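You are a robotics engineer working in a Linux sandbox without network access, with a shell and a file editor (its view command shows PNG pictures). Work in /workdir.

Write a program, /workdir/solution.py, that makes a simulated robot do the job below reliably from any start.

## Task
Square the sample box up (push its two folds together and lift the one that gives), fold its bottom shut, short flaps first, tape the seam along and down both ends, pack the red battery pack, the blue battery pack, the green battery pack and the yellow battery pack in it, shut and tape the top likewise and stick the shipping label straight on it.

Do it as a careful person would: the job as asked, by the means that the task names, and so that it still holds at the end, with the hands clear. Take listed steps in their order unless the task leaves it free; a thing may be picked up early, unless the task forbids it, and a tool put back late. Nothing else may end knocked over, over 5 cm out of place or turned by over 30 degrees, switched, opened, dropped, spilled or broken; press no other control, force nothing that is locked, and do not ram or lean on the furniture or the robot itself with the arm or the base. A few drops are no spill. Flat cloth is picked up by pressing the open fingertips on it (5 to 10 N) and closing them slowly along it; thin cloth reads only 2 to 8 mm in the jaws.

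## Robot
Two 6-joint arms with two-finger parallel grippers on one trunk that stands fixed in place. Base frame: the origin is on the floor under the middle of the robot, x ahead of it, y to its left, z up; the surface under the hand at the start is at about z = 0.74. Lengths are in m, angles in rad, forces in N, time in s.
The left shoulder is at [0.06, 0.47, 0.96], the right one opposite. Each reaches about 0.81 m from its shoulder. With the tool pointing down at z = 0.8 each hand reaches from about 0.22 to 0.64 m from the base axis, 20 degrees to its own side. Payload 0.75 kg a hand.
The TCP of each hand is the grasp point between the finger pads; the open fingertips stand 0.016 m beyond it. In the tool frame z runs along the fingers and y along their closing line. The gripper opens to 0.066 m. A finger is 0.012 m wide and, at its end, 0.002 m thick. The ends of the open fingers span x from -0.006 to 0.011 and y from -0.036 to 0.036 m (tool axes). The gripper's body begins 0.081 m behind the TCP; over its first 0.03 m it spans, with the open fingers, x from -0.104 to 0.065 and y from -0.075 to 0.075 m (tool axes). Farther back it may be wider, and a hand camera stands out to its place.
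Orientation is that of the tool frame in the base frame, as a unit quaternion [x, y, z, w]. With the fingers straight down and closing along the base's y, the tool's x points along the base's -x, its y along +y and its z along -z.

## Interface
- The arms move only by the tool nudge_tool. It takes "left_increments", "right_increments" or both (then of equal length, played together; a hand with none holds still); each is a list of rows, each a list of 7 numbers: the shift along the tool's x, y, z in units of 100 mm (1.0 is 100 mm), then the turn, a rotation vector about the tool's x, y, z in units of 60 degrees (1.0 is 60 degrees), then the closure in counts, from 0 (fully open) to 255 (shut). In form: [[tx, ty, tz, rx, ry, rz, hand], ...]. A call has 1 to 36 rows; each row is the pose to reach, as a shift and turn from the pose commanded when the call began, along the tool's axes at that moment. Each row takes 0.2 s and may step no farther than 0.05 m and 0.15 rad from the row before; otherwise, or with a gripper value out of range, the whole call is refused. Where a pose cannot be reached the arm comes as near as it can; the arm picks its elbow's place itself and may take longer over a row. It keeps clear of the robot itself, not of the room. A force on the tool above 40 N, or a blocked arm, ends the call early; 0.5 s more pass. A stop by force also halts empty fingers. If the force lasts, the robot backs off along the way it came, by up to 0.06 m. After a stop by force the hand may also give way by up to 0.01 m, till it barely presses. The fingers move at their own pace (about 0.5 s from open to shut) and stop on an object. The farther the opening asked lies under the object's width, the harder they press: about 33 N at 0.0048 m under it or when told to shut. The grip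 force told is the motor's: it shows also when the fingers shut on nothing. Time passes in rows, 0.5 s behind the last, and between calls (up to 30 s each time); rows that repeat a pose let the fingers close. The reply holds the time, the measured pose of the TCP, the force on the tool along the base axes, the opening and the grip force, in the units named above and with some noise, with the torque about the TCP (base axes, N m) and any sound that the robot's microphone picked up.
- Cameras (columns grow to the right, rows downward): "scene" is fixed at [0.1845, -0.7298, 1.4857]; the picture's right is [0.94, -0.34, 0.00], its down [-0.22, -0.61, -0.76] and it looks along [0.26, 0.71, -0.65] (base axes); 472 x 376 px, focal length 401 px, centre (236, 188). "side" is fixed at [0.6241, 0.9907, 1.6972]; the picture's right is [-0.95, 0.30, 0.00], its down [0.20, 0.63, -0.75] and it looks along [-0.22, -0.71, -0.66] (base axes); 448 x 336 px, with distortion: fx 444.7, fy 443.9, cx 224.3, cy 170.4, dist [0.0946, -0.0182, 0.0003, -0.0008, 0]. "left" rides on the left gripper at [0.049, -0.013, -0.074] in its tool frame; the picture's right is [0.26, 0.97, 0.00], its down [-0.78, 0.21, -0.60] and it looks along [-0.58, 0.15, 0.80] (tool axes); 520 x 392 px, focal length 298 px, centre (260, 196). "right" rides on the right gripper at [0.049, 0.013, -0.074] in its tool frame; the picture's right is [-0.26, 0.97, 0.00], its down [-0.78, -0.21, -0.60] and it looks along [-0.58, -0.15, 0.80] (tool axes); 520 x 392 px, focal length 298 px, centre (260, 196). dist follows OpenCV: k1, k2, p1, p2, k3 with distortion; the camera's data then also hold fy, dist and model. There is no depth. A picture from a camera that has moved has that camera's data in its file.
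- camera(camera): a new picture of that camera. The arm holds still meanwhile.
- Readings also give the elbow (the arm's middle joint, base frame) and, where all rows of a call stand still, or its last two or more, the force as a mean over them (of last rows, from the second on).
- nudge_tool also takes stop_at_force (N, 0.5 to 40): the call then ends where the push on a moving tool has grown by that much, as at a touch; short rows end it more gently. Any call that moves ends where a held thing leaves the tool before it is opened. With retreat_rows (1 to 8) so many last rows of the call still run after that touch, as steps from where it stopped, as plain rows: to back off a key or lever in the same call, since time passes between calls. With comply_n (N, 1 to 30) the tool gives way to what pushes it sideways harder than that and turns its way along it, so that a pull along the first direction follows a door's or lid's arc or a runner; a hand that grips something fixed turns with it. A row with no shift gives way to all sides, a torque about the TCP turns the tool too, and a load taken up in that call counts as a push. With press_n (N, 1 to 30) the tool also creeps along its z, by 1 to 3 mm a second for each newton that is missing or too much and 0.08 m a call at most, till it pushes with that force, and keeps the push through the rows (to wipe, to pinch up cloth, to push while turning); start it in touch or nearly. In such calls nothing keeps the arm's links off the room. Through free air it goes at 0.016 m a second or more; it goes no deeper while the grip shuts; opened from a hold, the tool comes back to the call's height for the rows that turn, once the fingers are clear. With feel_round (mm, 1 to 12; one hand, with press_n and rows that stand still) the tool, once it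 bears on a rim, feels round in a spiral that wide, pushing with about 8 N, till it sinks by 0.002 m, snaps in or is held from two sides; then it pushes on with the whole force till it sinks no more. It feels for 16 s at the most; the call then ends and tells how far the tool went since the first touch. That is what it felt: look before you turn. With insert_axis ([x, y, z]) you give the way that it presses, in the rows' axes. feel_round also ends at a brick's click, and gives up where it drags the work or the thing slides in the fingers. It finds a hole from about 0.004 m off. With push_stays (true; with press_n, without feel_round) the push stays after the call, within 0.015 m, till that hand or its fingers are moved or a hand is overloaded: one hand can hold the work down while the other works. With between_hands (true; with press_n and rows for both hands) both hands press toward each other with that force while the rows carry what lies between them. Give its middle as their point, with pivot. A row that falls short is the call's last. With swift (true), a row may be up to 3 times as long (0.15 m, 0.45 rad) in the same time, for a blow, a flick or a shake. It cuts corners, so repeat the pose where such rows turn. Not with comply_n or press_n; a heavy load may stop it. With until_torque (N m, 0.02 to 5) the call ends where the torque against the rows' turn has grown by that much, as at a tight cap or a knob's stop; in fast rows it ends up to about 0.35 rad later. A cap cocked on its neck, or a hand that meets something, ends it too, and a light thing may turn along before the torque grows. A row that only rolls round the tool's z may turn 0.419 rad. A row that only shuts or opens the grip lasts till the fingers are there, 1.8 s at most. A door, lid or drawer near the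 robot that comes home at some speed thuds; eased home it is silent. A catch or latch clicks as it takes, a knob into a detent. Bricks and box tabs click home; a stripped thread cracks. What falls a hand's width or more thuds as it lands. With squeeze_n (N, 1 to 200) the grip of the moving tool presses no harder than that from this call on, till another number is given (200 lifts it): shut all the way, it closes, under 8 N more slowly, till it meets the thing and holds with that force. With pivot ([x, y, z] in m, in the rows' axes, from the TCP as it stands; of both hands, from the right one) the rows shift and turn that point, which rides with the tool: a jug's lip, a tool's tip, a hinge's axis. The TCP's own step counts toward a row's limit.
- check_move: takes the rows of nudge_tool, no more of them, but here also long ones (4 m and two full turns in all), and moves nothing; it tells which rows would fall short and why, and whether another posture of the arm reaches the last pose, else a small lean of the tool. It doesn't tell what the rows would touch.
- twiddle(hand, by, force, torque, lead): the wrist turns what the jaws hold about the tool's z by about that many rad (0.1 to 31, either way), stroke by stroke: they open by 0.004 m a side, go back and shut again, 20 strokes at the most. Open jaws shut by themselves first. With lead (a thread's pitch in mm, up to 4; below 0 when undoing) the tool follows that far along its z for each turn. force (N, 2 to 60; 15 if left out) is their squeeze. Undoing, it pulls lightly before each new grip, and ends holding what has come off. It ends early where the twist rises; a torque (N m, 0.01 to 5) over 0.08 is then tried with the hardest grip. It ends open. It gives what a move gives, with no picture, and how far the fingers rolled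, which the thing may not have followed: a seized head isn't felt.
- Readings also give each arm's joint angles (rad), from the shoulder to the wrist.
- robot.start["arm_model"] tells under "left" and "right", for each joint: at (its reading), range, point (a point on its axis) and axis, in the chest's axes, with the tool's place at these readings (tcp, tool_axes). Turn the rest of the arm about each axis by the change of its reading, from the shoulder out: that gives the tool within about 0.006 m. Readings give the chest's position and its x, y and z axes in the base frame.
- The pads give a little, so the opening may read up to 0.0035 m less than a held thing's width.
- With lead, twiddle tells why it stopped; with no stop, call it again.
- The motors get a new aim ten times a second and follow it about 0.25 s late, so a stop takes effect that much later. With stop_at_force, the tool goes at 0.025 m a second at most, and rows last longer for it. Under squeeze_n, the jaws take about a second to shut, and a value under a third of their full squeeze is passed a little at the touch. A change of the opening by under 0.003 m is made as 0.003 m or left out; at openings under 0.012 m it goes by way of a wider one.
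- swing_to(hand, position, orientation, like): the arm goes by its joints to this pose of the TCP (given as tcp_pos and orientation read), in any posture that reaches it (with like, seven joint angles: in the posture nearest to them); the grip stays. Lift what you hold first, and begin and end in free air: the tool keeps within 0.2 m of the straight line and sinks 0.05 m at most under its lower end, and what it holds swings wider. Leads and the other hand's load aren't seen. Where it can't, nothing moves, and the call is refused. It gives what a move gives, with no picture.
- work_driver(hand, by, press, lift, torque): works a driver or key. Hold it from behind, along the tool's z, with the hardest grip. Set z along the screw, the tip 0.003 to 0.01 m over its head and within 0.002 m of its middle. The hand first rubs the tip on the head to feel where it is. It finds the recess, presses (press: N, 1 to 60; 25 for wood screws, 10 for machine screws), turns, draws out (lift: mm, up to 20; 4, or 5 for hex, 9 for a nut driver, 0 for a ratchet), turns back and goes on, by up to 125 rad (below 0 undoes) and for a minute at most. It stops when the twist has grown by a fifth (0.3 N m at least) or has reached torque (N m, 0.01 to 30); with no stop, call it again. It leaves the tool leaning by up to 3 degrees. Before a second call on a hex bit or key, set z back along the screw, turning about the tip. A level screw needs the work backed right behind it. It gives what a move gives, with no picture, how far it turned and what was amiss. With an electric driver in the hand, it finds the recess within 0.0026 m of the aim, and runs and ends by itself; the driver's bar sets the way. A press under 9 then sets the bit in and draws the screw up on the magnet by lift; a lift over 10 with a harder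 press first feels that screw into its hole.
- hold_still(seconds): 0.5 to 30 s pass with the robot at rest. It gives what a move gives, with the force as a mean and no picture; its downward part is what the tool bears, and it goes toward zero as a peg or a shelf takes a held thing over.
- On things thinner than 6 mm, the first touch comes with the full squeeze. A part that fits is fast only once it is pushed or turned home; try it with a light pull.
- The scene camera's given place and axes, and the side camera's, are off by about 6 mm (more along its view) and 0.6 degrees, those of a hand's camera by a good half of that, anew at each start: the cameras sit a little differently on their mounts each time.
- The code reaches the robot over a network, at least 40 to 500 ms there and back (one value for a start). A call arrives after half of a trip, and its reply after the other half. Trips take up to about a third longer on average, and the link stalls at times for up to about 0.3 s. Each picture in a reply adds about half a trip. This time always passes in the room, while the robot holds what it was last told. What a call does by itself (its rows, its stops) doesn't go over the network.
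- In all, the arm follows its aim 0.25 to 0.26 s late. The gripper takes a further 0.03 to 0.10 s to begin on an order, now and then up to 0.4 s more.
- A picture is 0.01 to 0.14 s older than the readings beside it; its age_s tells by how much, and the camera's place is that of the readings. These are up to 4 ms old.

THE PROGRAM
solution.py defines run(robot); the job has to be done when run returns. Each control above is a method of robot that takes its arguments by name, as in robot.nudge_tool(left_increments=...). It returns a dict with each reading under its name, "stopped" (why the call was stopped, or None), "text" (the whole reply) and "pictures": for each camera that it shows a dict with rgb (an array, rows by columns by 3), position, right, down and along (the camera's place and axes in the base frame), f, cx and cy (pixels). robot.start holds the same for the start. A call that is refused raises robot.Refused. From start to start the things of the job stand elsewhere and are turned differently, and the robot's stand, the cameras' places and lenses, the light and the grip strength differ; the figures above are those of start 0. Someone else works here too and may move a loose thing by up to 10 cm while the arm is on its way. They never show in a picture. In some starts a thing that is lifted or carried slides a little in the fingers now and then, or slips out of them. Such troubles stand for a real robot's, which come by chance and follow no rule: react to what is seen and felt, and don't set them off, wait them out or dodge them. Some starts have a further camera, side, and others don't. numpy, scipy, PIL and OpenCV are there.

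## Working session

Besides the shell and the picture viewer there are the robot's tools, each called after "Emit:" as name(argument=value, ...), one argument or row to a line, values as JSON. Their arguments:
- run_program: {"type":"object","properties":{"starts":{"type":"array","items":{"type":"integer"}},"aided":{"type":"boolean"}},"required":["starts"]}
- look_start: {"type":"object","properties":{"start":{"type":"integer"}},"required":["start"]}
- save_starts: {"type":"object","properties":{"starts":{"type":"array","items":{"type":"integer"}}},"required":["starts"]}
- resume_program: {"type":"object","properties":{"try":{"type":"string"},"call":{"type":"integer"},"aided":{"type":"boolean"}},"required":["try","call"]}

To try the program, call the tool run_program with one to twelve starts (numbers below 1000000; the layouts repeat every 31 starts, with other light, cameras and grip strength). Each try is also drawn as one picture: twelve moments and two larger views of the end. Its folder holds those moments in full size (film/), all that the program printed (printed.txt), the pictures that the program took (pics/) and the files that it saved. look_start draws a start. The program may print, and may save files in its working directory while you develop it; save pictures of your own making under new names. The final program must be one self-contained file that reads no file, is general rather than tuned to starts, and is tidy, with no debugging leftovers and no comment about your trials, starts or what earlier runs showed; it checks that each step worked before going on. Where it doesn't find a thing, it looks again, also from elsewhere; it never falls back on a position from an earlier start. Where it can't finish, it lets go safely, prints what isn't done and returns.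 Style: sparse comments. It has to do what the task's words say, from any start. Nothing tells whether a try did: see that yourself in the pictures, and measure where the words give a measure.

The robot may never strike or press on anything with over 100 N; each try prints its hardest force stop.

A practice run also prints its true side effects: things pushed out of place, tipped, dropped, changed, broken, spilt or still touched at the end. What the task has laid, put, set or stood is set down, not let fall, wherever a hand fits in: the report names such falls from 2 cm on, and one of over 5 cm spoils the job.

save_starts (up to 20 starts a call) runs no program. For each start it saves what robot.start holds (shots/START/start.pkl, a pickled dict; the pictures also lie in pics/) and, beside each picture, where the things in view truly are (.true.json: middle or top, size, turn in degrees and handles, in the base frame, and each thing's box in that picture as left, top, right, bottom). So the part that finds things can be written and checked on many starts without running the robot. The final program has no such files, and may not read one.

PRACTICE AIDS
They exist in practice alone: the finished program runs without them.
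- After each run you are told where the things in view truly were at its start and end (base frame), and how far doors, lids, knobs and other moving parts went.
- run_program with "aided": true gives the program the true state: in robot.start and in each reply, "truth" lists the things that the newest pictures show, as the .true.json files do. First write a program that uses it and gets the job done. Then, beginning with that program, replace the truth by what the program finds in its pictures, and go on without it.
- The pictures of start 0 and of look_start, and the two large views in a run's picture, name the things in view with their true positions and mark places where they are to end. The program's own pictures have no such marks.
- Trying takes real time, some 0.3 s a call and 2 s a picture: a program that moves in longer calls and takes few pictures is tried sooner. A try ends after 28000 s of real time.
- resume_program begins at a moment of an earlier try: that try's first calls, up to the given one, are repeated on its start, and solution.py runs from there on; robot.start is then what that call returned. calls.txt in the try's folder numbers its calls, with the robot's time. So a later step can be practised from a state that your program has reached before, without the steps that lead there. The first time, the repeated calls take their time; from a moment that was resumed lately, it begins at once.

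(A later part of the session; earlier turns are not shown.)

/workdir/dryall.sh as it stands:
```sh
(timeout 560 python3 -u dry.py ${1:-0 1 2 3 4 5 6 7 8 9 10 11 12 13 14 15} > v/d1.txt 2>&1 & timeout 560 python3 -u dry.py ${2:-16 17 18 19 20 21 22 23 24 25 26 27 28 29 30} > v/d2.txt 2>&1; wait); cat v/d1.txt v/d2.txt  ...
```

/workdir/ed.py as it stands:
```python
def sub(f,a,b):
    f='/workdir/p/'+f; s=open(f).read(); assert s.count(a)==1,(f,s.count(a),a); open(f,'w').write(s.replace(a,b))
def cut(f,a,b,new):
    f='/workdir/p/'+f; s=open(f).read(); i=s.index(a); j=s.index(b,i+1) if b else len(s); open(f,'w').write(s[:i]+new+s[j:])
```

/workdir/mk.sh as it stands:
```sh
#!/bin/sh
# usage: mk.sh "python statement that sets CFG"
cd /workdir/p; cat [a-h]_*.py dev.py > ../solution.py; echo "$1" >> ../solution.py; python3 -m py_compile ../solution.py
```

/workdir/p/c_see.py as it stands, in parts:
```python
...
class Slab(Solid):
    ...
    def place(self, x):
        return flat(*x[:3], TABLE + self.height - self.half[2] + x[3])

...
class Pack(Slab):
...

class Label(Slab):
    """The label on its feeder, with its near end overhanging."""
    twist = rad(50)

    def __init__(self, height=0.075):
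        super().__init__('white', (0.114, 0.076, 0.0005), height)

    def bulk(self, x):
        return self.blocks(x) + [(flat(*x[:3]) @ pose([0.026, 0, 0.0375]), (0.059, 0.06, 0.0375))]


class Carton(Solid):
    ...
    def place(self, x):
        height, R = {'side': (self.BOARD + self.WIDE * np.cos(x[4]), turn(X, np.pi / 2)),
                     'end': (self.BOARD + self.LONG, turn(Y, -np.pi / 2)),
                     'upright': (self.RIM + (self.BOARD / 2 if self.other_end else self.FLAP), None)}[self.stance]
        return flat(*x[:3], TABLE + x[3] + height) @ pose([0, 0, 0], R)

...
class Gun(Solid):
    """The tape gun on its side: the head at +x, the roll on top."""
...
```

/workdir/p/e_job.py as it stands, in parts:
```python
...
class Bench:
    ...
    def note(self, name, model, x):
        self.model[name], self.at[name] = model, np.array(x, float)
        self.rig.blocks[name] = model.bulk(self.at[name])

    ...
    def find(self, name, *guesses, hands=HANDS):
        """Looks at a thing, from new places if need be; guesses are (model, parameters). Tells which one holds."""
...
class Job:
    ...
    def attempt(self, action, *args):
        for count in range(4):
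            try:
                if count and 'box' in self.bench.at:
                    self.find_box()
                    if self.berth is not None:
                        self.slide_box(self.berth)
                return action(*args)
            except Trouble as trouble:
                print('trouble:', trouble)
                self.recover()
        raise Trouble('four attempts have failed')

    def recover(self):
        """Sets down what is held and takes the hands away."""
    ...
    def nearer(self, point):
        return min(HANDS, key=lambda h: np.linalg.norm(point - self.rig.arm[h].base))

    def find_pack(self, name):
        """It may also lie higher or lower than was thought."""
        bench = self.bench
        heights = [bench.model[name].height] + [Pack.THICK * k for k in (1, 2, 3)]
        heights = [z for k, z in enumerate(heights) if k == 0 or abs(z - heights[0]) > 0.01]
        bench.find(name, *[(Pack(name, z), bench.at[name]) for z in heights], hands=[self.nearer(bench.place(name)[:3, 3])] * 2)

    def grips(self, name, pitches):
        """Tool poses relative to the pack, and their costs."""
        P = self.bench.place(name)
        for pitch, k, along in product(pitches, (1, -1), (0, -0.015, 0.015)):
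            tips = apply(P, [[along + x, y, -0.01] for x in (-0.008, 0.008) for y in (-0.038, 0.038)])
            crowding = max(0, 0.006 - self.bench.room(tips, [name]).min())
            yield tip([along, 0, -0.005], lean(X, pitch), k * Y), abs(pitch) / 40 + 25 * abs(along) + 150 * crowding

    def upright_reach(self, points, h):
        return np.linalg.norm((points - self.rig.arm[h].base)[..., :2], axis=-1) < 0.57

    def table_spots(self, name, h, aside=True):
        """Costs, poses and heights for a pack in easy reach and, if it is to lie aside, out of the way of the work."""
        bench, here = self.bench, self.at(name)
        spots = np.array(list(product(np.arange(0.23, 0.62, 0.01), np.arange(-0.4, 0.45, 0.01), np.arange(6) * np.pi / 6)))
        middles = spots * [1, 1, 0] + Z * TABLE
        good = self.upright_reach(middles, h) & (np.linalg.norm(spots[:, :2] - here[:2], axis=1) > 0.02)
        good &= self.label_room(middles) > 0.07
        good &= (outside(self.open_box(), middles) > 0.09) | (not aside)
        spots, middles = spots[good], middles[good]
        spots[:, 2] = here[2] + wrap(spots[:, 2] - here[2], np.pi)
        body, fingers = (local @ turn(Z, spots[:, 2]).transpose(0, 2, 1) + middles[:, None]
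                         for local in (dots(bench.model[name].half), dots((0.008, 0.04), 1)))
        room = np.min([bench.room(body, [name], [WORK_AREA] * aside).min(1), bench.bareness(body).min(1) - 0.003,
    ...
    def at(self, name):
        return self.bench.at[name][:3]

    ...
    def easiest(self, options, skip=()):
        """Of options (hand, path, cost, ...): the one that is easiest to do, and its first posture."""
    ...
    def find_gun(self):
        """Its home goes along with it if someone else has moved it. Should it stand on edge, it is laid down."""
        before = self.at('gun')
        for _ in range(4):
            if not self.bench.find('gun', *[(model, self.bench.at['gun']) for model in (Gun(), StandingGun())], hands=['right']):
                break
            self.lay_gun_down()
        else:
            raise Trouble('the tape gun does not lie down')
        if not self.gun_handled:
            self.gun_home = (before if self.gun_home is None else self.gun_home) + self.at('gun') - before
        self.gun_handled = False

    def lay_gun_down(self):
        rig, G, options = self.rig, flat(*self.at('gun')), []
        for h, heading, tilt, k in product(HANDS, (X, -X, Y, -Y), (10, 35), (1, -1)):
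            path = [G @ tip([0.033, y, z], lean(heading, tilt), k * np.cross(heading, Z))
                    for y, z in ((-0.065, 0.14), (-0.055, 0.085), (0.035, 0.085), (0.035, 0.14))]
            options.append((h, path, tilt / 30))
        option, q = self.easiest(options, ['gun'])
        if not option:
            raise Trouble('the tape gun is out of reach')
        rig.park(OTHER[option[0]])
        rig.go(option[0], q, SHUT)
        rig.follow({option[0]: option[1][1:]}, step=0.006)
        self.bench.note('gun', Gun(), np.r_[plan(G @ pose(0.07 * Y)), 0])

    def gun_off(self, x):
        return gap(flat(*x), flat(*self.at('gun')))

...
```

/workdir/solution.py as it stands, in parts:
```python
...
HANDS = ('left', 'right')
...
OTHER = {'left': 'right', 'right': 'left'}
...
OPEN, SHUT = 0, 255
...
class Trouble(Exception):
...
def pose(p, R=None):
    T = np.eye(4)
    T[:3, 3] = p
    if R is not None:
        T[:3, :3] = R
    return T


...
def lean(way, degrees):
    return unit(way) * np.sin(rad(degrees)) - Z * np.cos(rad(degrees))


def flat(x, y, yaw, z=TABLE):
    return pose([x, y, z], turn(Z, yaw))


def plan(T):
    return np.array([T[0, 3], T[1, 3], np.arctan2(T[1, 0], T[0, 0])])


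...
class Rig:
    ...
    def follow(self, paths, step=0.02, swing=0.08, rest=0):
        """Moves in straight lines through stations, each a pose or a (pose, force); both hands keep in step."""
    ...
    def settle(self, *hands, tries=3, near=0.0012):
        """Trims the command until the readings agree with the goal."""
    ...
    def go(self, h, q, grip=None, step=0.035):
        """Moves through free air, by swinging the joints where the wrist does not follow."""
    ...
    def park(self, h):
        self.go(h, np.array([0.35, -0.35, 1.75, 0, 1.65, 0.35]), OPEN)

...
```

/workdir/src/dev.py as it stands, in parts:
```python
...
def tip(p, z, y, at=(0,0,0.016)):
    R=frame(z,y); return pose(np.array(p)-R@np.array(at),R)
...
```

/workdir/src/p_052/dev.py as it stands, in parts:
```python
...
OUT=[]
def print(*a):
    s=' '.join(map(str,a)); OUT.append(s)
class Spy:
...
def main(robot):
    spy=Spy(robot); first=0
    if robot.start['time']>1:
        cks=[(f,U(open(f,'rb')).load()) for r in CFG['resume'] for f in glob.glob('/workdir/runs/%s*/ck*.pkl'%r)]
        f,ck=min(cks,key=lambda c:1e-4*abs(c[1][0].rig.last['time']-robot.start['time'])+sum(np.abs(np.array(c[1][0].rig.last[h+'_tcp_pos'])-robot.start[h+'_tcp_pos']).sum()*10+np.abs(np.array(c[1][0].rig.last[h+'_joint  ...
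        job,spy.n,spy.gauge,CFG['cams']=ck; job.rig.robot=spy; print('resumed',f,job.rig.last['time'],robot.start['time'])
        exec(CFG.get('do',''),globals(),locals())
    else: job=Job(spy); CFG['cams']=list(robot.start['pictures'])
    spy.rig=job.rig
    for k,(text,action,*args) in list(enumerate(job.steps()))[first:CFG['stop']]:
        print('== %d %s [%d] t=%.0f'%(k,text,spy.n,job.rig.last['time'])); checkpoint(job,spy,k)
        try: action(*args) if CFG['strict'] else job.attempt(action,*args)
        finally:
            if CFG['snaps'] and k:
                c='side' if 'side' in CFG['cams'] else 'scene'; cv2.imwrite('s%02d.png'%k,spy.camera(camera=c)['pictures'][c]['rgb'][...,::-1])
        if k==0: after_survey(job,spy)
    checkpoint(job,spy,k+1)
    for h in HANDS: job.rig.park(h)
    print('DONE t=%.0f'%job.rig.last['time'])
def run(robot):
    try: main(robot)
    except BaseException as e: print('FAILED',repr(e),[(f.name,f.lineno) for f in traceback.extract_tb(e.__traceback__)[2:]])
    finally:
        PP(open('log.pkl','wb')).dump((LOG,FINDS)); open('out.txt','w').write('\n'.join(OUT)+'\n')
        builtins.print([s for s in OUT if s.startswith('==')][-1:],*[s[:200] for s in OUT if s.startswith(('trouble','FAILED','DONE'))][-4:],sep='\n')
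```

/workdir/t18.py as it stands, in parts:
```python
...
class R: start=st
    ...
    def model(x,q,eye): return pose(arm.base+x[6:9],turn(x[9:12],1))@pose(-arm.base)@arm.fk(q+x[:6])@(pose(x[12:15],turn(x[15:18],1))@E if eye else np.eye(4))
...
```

```bash
cd /workdir; cat > e.py <<'E'
from ed import *
J='e_job.py'
sub('c_see.py','''class Label(Slab):''','''class PackOnEdge(Slab):
    def __init__(self, colour):
        super().__init__(colour, (0.108, Pack.THICK, 0.051), 0.051)


class Label(Slab):''')
cut(J,"    def find_pack(self, name):","    def grips(self",
'''    def find_pack(self, name):
        """It may also lie higher or lower than was thought. Should it stand on edge, it is laid down."""
        bench = self.bench
        for _ in range(4):
            heights = [bench.model[name].height] + [Pack.THICK * k for k in (1, 2, 3)]
            models = [Pack(name, z) for k, z in enumerate(heights) if k == 0 or abs(z - heights[0]) > 0.01]
            k = bench.find(name, *[(model, bench.at[name]) for model in models + [PackOnEdge(name)]],
                           hands=[self.nearer(bench.place(name)[:3, 3])] * 2)
            if k < len(models):
                return
            self.lay_down(name, Pack(name), 0, 0.042)
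        raise Trouble('the %s pack does not lie down' % name)

    def lay_down(self, name, model, along, height):
        """Tips a thing that stands on edge over to its left, with the fingertips."""
        rig, T, options = self.rig, flat(*self.at(name)), []
        for h, heading, tilt, k in product(HANDS, (X, -X, Y, -Y), (10, 35), (1, -1)):
            path = [T @ tip([along, y * height, height + z], lean(heading, tilt), k * np.cross(heading, Z))
                    for y, z in ((-0.8, 0.06), (-0.7, 0), (0.5, 0), (0.5, 0.06))]
            options.append((h, path, tilt / 30))
        option, q = self.easiest(options, [name])
        if not option:
            raise Trouble('the %s is out of reach' % name)
        rig.park(OTHER[option[0]])
        rig.go(option[0], q, SHUT)
        rig.settle(option[0])
        rig.follow({option[0]: option[1][1:]}, step=0.006)
        self.bench.note(name, model, np.r_[plan(T @ pose(0.85 * height * Y)), 0])

''')
cut(J,"    def lay_gun_down(self):","    def gun_off(self","")
sub(J,"self.lay_gun_down()","self.lay_down('gun', Gun(), 0.033, 0.085)")
open('/workdir/p/z_run.py','w').write('''

def run(robot):
    job = Job(robot)
    steps, undone = job.steps(), []
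    for k, (text, action, *args) in enumerate(steps):
        try:
            job.attempt(action, *args)
        except Trouble:
            undone.append(text)
            if action != job.stow_gun:
                undone += [step[0] for step in steps[k + 1:]]
                break
    job.recover()
    print('not done: ' + '; '.join(undone) if undone else 'done')
''')
sub(J,'''            except Trouble as trouble:
                print('trouble:', trouble)
                self.recover()
        raise''','''            except (Trouble, ValueError, ArithmeticError, IndexError, cv2.error) as trouble:
                print('trouble:', trouble)
                self.recover()
        raise''')
sub('dev.py',"        try: action(*args) if CFG['strict'] else job.attempt(action,*args)\n","""        try: action(*args) if CFG['strict'] else job.attempt(action,*args)
        except Trouble:
            if action!=job.stow_gun: raise
            print('trouble: NOT STOWED')
""")
sub('dev.py',"    for h in HANDS: job.rig.park(h)\n    print('DONE","    job.recover()\n    print('DONE")
sub('dev.py',"    s=' '.join(map(str,a)); OUT.append(s)","    s=' '.join(map(str,a)); e=sys.exc_info()[1]\n    if a and a[0]=='trouble:' and e is not None: s+=' '+type(e).__name__+str(['%s:%d'%(f.name,f.lineno) for f in traceback.extract_tb(e.__traceback__)[1:5]])\n    OUT.append(s)")
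E
python3 e.py; cat > mkf.sh <<'E'
#!/bin/sh
cd /workdir/p; cat [a-h]_*.py z_run.py > ../solution.py; python3 -m py_compile ../solution.py
E
chmod +x mkf.sh; sh dryall.sh
```

```text
#### layout 0
   route lay_strip [array([ 0.4 , -0.45,  0.86]), array([ 0.41, -0.41,  0.9 ]), array([ 0.42, -0.37,  0.95]), array([ 0.42, -0.32,  1.  ]), array([ 0.43, -0.27,  1.05]), array([ 0.43, -0.22,  1.1 ]), 
   route return_gun [array([ 0.09, -0.03,  1.13]), array([ 0.15, -0.1 ,  1.16]), array([ 0.2 , -0.17,  1.18]), array([ 0.26, -0.24,  1.15]), array([ 0.31, -0.31,  1.08]), array([ 0.36, -0.39,  0.98]),
   route lay_strip [array([ 0.4 , -0.45,  0.86]), array([ 0.41, -0.41,  0.89]), array([ 0.42, -0.36,  0.93]), array([ 0.43, -0.31,  0.97]), array([ 0.43, -0.25,  1.  ]), array([ 0.43, -0.2 ,  1.04]), 
   route return_gun [array([ 0.09, -0.01,  1.05]), array([ 0.15, -0.08,  1.08]), array([ 0.2 , -0.15,  1.08]), array([ 0.26, -0.23,  1.07]), array([ 0.31, -0.31,  1.02]), array([ 0.36, -0.38,  0.94]), # 1
   route lay_strip [array([ 0.39, -0.45,  0.86]), array([ 0.4 , -0.41,  0.9 ]), array([ 0.41, -0.37,  0.95]), array([ 0.42, -0.32,  1.  ]), array([ 0.42, -0.27,  1.05]), array([ 0.43, -0.22,  1.1 ]), 
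   route return_gun [array([ 0.09, -0.03,  1.13]), array([ 0.14, -0.1 ,  1.16]), array([ 0.2 , -0.17,  1.18]), array([ 0.25, -0.24,  1.15]), array([ 0.3 , -0.31,  1.08]), array([ 0.34, -0.39,  0.98]),
   route lay_strip [array([ 0.39, -0.45,  0.86]), array([ 0.4 , -0.4 ,  0.89]), array([ 0.41, -0.36,  0.93]), array([ 0.42, -0.31,  0.97]), array([ 0.43, -0.25,  1.  ]), array([ 0.43, -0.2 ,  1.04]), 
   route return_gun [array([ 0.09, -0.01,  1.05]), array([ 0.14, -0.08,  1.08]), array([ 0.2 , -0.15,  1.08]), array([ 0.25, -0.23,  1.07]), array([ 0.3 , -0.31,  1.02]), array([ 0.35, -0.38,  0.94]), # 2
   route lay_strip [array([ 0.47, -0.45,  0.86]), array([ 0.47, -0.41,  0.9 ]), array([ 0.46, -0.36,  0.95]), array([ 0.46, -0.32,  1.  ]), array([ 0.45, -0.27,  1.05]), array([ 0.44, -0.22,  1.1 ]), 
   route return_gun [array([ 0.09, -0.03,  1.13]), array([ 0.16, -0.1 ,  1.17]), array([ 0.22, -0.17,  1.2 ]), array([ 0.29, -0.24,  1.18]), array([ 0.35, -0.31,  1.11]), array([ 0.42, -0.38,  0.99]),
   route lay_strip [array([ 0.47, -0.45,  0.86]), array([ 0.47, -0.4 ,  0.89]), array([ 0.47, -0.35,  0.93]), array([ 0.46, -0.3 ,  0.97]), array([ 0.46, -0.25,  1.  ]), array([ 0.45, -0.2 ,  1.04]), 
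   route return_gun [array([ 0.09, -0.01,  1.05]), array([ 0.16, -0.08,  1.08]), array([ 0.23, -0.15,  1.08]), array([ 0.29, -0.23,  1.07]), array([ 0.36, -0.3 ,  1.02]), array([ 0.42, -0.38,  0.94]), # 3
   route lay_strip [array([ 0.42, -0.45,  0.86]), array([ 0.42, -0.41,  0.9 ]), array([ 0.43, -0.37,  0.95]), array([ 0.43, -0.32,  1.  ]), array([ 0.43, -0.27,  1.05]), array([ 0.43, -0.22,  1.1 ]), 
   route return_gun [array([ 0.09, -0.03,  1.13]), array([ 0.15, -0.1 ,  1.16]), array([ 0.21, -0.17,  1.18]), array([ 0.26, -0.24,  1.15]), array([ 0.32, -0.31,  1.08]), array([ 0.37, -0.39,  0.98]),
   route lay_strip [array([ 0.42, -0.45,  0.86]), array([ 0.42, -0.41,  0.89]), array([ 0.43, -0.36,  0.93]), array([ 0.44, -0.31,  0.97]), array([ 0.44, -0.25,  1.  ]), array([ 0.44, -0.2 ,  1.04]), 
   route return_gun [array([ 0.09, -0.01,  1.05]), array([ 0.15, -0.08,  1.08]), array([ 0.21, -0.15,  1.08]), array([ 0.27, -0.23,  1.07]), array([ 0.32, -0.31,  1.02]), array([ 0.37, -0.38,  0.94]),
22 stick the label on 1s [('stick_label:1100', 'l', 'other arm -0.002')]  # 4
   route lay_strip [array([ 0.45, -0.45,  0.86]), array([ 0.45, -0.41,  0.9 ]), array([ 0.45, -0.36,  0.95]), array([ 0.45, -0.32,  1.  ]), array([ 0.44, -0.27,  1.05]), array([ 0.44, -0.22,  1.1 ]), 
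   route return_gun [array([ 0.09, -0.03,  1.13]), array([ 0.15, -0.1 ,  1.17]), array([ 0.22, -0.17,  1.2 ]), array([ 0.28, -0.24,  1.18]), array([ 0.34, -0.31,  1.1 ]), array([ 0.4 , -0.38,  0.99]),
   route lay_strip [array([ 0.45, -0.45,  0.86]), array([ 0.45, -0.4 ,  0.89]), array([ 0.45, -0.36,  0.93]), array([ 0.45, -0.3 ,  0.96]), array([ 0.45, -0.25,  1.  ]), array([ 0.44, -0.2 ,  1.04]), 
   route return_gun [array([ 0.09, -0.01,  1.05]), array([ 0.16, -0.08,  1.08]), array([ 0.22, -0.15,  1.08]), array([ 0.28, -0.23,  1.07]), array([ 0.34, -0.31,  1.02]), array([ 0.4 , -0.38,  0.94]), # 5
   route lay_strip [array([ 0.43, -0.45,  0.86]), array([ 0.43, -0.41,  0.9 ]), array([ 0.44, -0.37,  0.95]), array([ 0.44, -0.32,  1.  ]), array([ 0.44, -0.27,  1.05]), array([ 0.43, -0.22,  1.1 ]), 
   route return_gun [array([ 0.09, -0.03,  1.13]), array([ 0.15, -0.1 ,  1.16]), array([ 0.21, -0.17,  1.18]), array([ 0.27, -0.24,  1.15]), array([ 0.33, -0.31,  1.08]), array([ 0.38, -0.39,  0.98]),
   route lay_strip [array([ 0.43, -0.45,  0.86]), array([ 0.43, -0.41,  0.89]), array([ 0.44, -0.36,  0.93]), array([ 0.44, -0.31,  0.97]), array([ 0.44, -0.25,  1.  ]), array([ 0.44, -0.2 ,  1.04]), 
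   route return_gun [array([ 0.09, -0.01,  1.05]), array([ 0.15, -0.08,  1.08]), array([ 0.21, -0.15,  1.08]), array([ 0.27, -0.23,  1.07]), array([ 0.33, -0.31,  1.02]), array([ 0.38, -0.38,  0.94]), # 6
   route lay_strip [array([ 0.4 , -0.48,  0.86]), array([ 0.4 , -0.43,  0.9 ]), array([ 0.41, -0.39,  0.95]), array([ 0.42, -0.33,  1.  ]), array([ 0.43, -0.28,  1.05]), array([ 0.43, -0.23,  1.1 ]), 
   route return_gun [array([ 0.09, -0.03,  1.13]), array([ 0.14, -0.1 ,  1.16]), array([ 0.2 , -0.18,  1.18]), array([ 0.25, -0.25,  1.15]), array([ 0.3 , -0.33,  1.09]), array([ 0.35, -0.41,  0.98]),
   route lay_strip [array([ 0.4 , -0.48,  0.86]), array([ 0.41, -0.43,  0.89]), array([ 0.42, -0.38,  0.93]), array([ 0.42, -0.32,  0.97]), array([ 0.43, -0.26,  1.  ]), array([ 0.43, -0.21,  1.04]), 
   route return_gun [array([ 0.09, -0.01,  1.05]), array([ 0.15, -0.09,  1.08]), array([ 0.2 , -0.16,  1.08]), array([ 0.26, -0.24,  1.07]), array([ 0.31, -0.32,  1.02]), array([ 0.35, -0.41,  0.94]), # 7
   route return_gun [array([ 0.09, -0.03,  1.13]), array([ 0.15, -0.1 ,  1.16]), array([ 0.21, -0.17,  1.18]), array([ 0.27, -0.24,  1.15]), array([ 0.32, -0.31,  1.09]), array([ 0.38, -0.39,  0.98]),
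11 turn the box over 1s [('turn_over:686', 'l', 'red -0.003')] 
   route lay_strip [array([ 0.43, -0.46,  0.86]), array([ 0.43, -0.41,  0.89]), array([ 0.44, -0.36,  0.93]), array([ 0.44, -0.31,  0.97]), array([ 0.44, -0.25,  1.  ]), array([ 0.44, -0.2 ,  1.04]), 
   route return_gun [array([ 0.09, -0.01,  1.05]), array([ 0.15, -0.08,  1.08]), array([ 0.21, -0.15,  1.08]), array([ 0.27, -0.23,  1.07]), array([ 0.33, -0.31,  1.02]), array([ 0.38, -0.39,  0.94]), # 8
   route lay_strip [array([ 0.41, -0.45,  0.86]), array([ 0.42, -0.41,  0.9 ]), array([ 0.42, -0.37,  0.95]), array([ 0.43, -0.32,  1.  ]), array([ 0.43, -0.27,  1.05]), array([ 0.43, -0.22,  1.1 ]), 
   route return_gun [array([ 0.09, -0.03,  1.13]), array([ 0.15, -0.1 ,  1.16]), array([ 0.2 , -0.17,  1.18]), array([ 0.26, -0.24,  1.15]), array([ 0.31, -0.31,  1.08]), array([ 0.36, -0.39,  0.98]),
   route lay_strip [array([ 0.41, -0.45,  0.86]), array([ 0.42, -0.41,  0.89]), array([ 0.43, -0.36,  0.93]), array([ 0.43, -0.31,  0.97]), array([ 0.44, -0.25,  1.  ]), array([ 0.44, -0.2 ,  1.04]), 
   route return_gun [array([ 0.09, -0.01,  1.05]), array([ 0.15, -0.08,  1.08]), array([ 0.21, -0.15,  1.08]), array([ 0.26, -0.23,  1.07]), array([ 0.32, -0.31,  1.02]), array([ 0.37, -0.38,  0.94]), # 9
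   route lay_strip [array([ 0.45, -0.45,  0.86]), array([ 0.45, -0.41,  0.9 ]), array([ 0.45, -0.37,  0.95]), array([ 0.45, -0.32,  1.  ]), array([ 0.44, -0.27,  1.05]), array([ 0.44, -0.22,  1.1 ]), 
   route return_gun [array([ 0.09, -0.03,  1.13]), array([ 0.15, -0.1 ,  1.16]), array([ 0.22, -0.17,  1.18]), array([ 0.28, -0.24,  1.15]), array([ 0.34, -0.31,  1.08]), array([ 0.4 , -0.39,  0.98]),
11 turn the box over 1s [('turn_over:686', 'l', 'red -0.005')] 
   route lay_strip [array([ 0.45, -0.45,  0.86]), array([ 0.45, -0.41,  0.89]), array([ 0.45, -0.36,  0.93]), array([ 0.45, -0.31,  0.97]), array([ 0.45, -0.25,  1.  ]), array([ 0.44, -0.2 ,  1.04]), 
   route return_gun [array([ 0.09, -0.01,  1.05]), array([ 0.16, -0.08,  1.08]), array([ 0.22, -0.15,  1.08]), array([ 0.28, -0.23,  1.07]), array([ 0.34, -0.31,  1.02]), array([ 0.4 , -0.38,  0.94]), # 10
   route return_gun [array([ 0.09, -0.03,  1.13]), array([ 0.15, -0.11,  1.15]), array([ 0.2 , -0.19,  1.15]), array([ 0.26, -0.28,  1.13]), array([ 0.31, -0.37,  1.06]), array([ 0.36, -0.45,  0.97]),
   route lay_strip [array([ 0.41, -0.54,  0.86]), array([ 0.42, -0.47,  0.89]), array([ 0.43, -0.4 ,  0.93]), array([ 0.43, -0.33,  0.97]), array([ 0.44, -0.26,  1.  ]), array([ 0.44, -0.19,  1.04]), 
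   route return_gun [array([0.09, 0.02, 1.05]), array([ 0.15, -0.07,  1.08]), array([ 0.21, -0.16,  1.08]), array([ 0.26, -0.25,  1.07]), array([ 0.32, -0.35,  1.02]), array([ 0.37, -0.45,  0.94]), ar # 11
   route lay_strip [array([ 0.39, -0.44,  0.86]), array([ 0.4, -0.4,  0.9]), array([ 0.41, -0.36,  0.95]), array([ 0.42, -0.32,  1.  ]), array([ 0.43, -0.27,  1.05]), array([ 0.43, -0.22,  1.1 ]), arr
   route return_gun [array([ 0.09, -0.03,  1.13]), array([ 0.15, -0.09,  1.16]), array([ 0.2 , -0.16,  1.18]), array([ 0.25, -0.24,  1.15]), array([ 0.31, -0.31,  1.08]), array([ 0.35, -0.38,  0.98]),
   route lay_strip [array([ 0.39, -0.44,  0.86]), array([ 0.4 , -0.4 ,  0.89]), array([ 0.41, -0.35,  0.93]), array([ 0.42, -0.3 ,  0.96]), array([ 0.43, -0.25,  1.  ]), array([ 0.43, -0.2 ,  1.04]), 
   route return_gun [array([ 0.09, -0.01,  1.05]), array([ 0.15, -0.08,  1.08]), array([ 0.2 , -0.15,  1.08]), array([ 0.26, -0.23,  1.07]), array([ 0.31, -0.3 ,  1.02]), array([ 0.35, -0.38,  0.94]), # 12
   route lay_strip [array([ 0.37, -0.55,  0.86]), array([ 0.39, -0.49,  0.9 ]), array([ 0.4 , -0.43,  0.95]), array([ 0.41, -0.36,  1.  ]), array([ 0.42, -0.3 ,  1.05]), array([ 0.42, -0.24,  1.1 ]), 
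   route return_gun [array([ 0.09, -0.03,  1.13]), array([ 0.14, -0.11,  1.15]), array([ 0.19, -0.2 ,  1.15]), array([ 0.24, -0.28,  1.13]), array([ 0.29, -0.37,  1.07]), array([ 0.33, -0.46,  0.97]),
   route lay_strip [array([ 0.37, -0.55,  0.86]), array([ 0.39, -0.48,  0.89]), array([ 0.4 , -0.42,  0.93]), array([ 0.41, -0.35,  0.97]), array([ 0.42, -0.28,  1.  ]), array([ 0.43, -0.22,  1.04]), 
   route return_gun [array([ 0.09, -0.01,  1.05]), array([ 0.14, -0.1 ,  1.08]), array([ 0.19, -0.18,  1.08]), array([ 0.24, -0.27,  1.07]), array([ 0.29, -0.37,  1.02]), array([ 0.34, -0.46,  0.94]), # 13
5 stand the box bottom up 0s [('stand_up:676', 'l', 'platform -0.006')] 
   route return_gun [array([ 0.09, -0.03,  1.13]), array([ 0.15, -0.11,  1.16]), array([ 0.21, -0.2 ,  1.18]), array([ 0.27, -0.29,  1.15]), array([ 0.33, -0.38,  1.08]), array([ 0.39, -0.47,  0.98]),
   route lay_strip [array([ 0.44, -0.55,  0.86]), array([ 0.44, -0.49,  0.89]), array([ 0.44, -0.42,  0.93]), array([ 0.45, -0.35,  0.97]), array([ 0.44, -0.29,  1.  ]), array([ 0.44, -0.22,  1.04]), 
   route return_gun [array([ 0.09, -0.01,  1.05]), array([ 0.15, -0.1 ,  1.08]), array([ 0.22, -0.19,  1.08]), array([ 0.28, -0.28,  1.07]), array([ 0.34, -0.37,  1.02]), array([ 0.39, -0.46,  0.94]), # 14
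   route lay_strip [array([ 0.45, -0.45,  0.86]), array([ 0.45, -0.41,  0.9 ]), array([ 0.45, -0.37,  0.95]), array([ 0.45, -0.32,  1.  ]), array([ 0.44, -0.27,  1.05]), array([ 0.44, -0.22,  1.1 ]), 
   route return_gun [array([ 0.09, -0.03,  1.13]), array([ 0.15, -0.1 ,  1.16]), array([ 0.22, -0.17,  1.18]), array([ 0.28, -0.24,  1.15]), array([ 0.34, -0.31,  1.08]), array([ 0.4 , -0.39,  0.98]),
```

```bash
cd /workdir; sed -i 's/(len(w)>1 or os.environ.get(.V.))/(len(w) in (2,3) or os.environ.get("V"))/' dry.py; cat v/d1.txt v/d2.txt | grep -v "packs \[\|s cpu\|route " | cut -c1-200 | tr '\n' '~' | sed 's/~#### layout/ #/g' | tr '~' '\n' | head -40
```

```text
#### layout 0 # 1 # 2 # 3
22 stick the label on 1s [('stick_label:1100', 'l', 'other arm -0.002')]  # 4 # 5 # 6 # 7
11 turn the box over 1s [('turn_over:686', 'l', 'red -0.003')]  # 8 # 9
11 turn the box over 1s [('turn_over:686', 'l', 'red -0.005')]  # 10 # 11 # 12 # 13
5 stand the box bottom up 0s [('stand_up:676', 'l', 'platform -0.006')]  # 14 # 15
11 turn the box over 1s [('turn_over:686', 'l', 'red -0.012'), ('turn_over:686', 'l', 'blue -0.006')]  # 16 # 17 # 18
5 stand the box bottom up 0s [('stand_up:676', 'l', 'platform -0.006')]  # 19 # 20 # 21
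9 tape the bottom 1s [('tape:944', 'r', 'platform -0.009')] 
20 tape the top 1s [('tape:944', 'r', 'platform -0.009')]  # 22 # 23
11 turn the box over 1s [('turn_over:686', 'l', 'blue -0.007')]  # 24 # 25 # 26
5 stand the box bottom up 1s [('stand_up:676', 'l', 'platform -0.006')] 
22 stick the label on 2s [('stick_label:1100', 'l', 'other arm 0.002')]  # 27 # 28 # 29
3 fetch the far packs 2s [('tidy:376', 'r', 'margin 0.01')]  # 30
```

```bash
cd /workdir; ./mk.sh "CFG.update(fix=False,strict=False)"; cp -r p src/p_053
```

```text
(no output)
```

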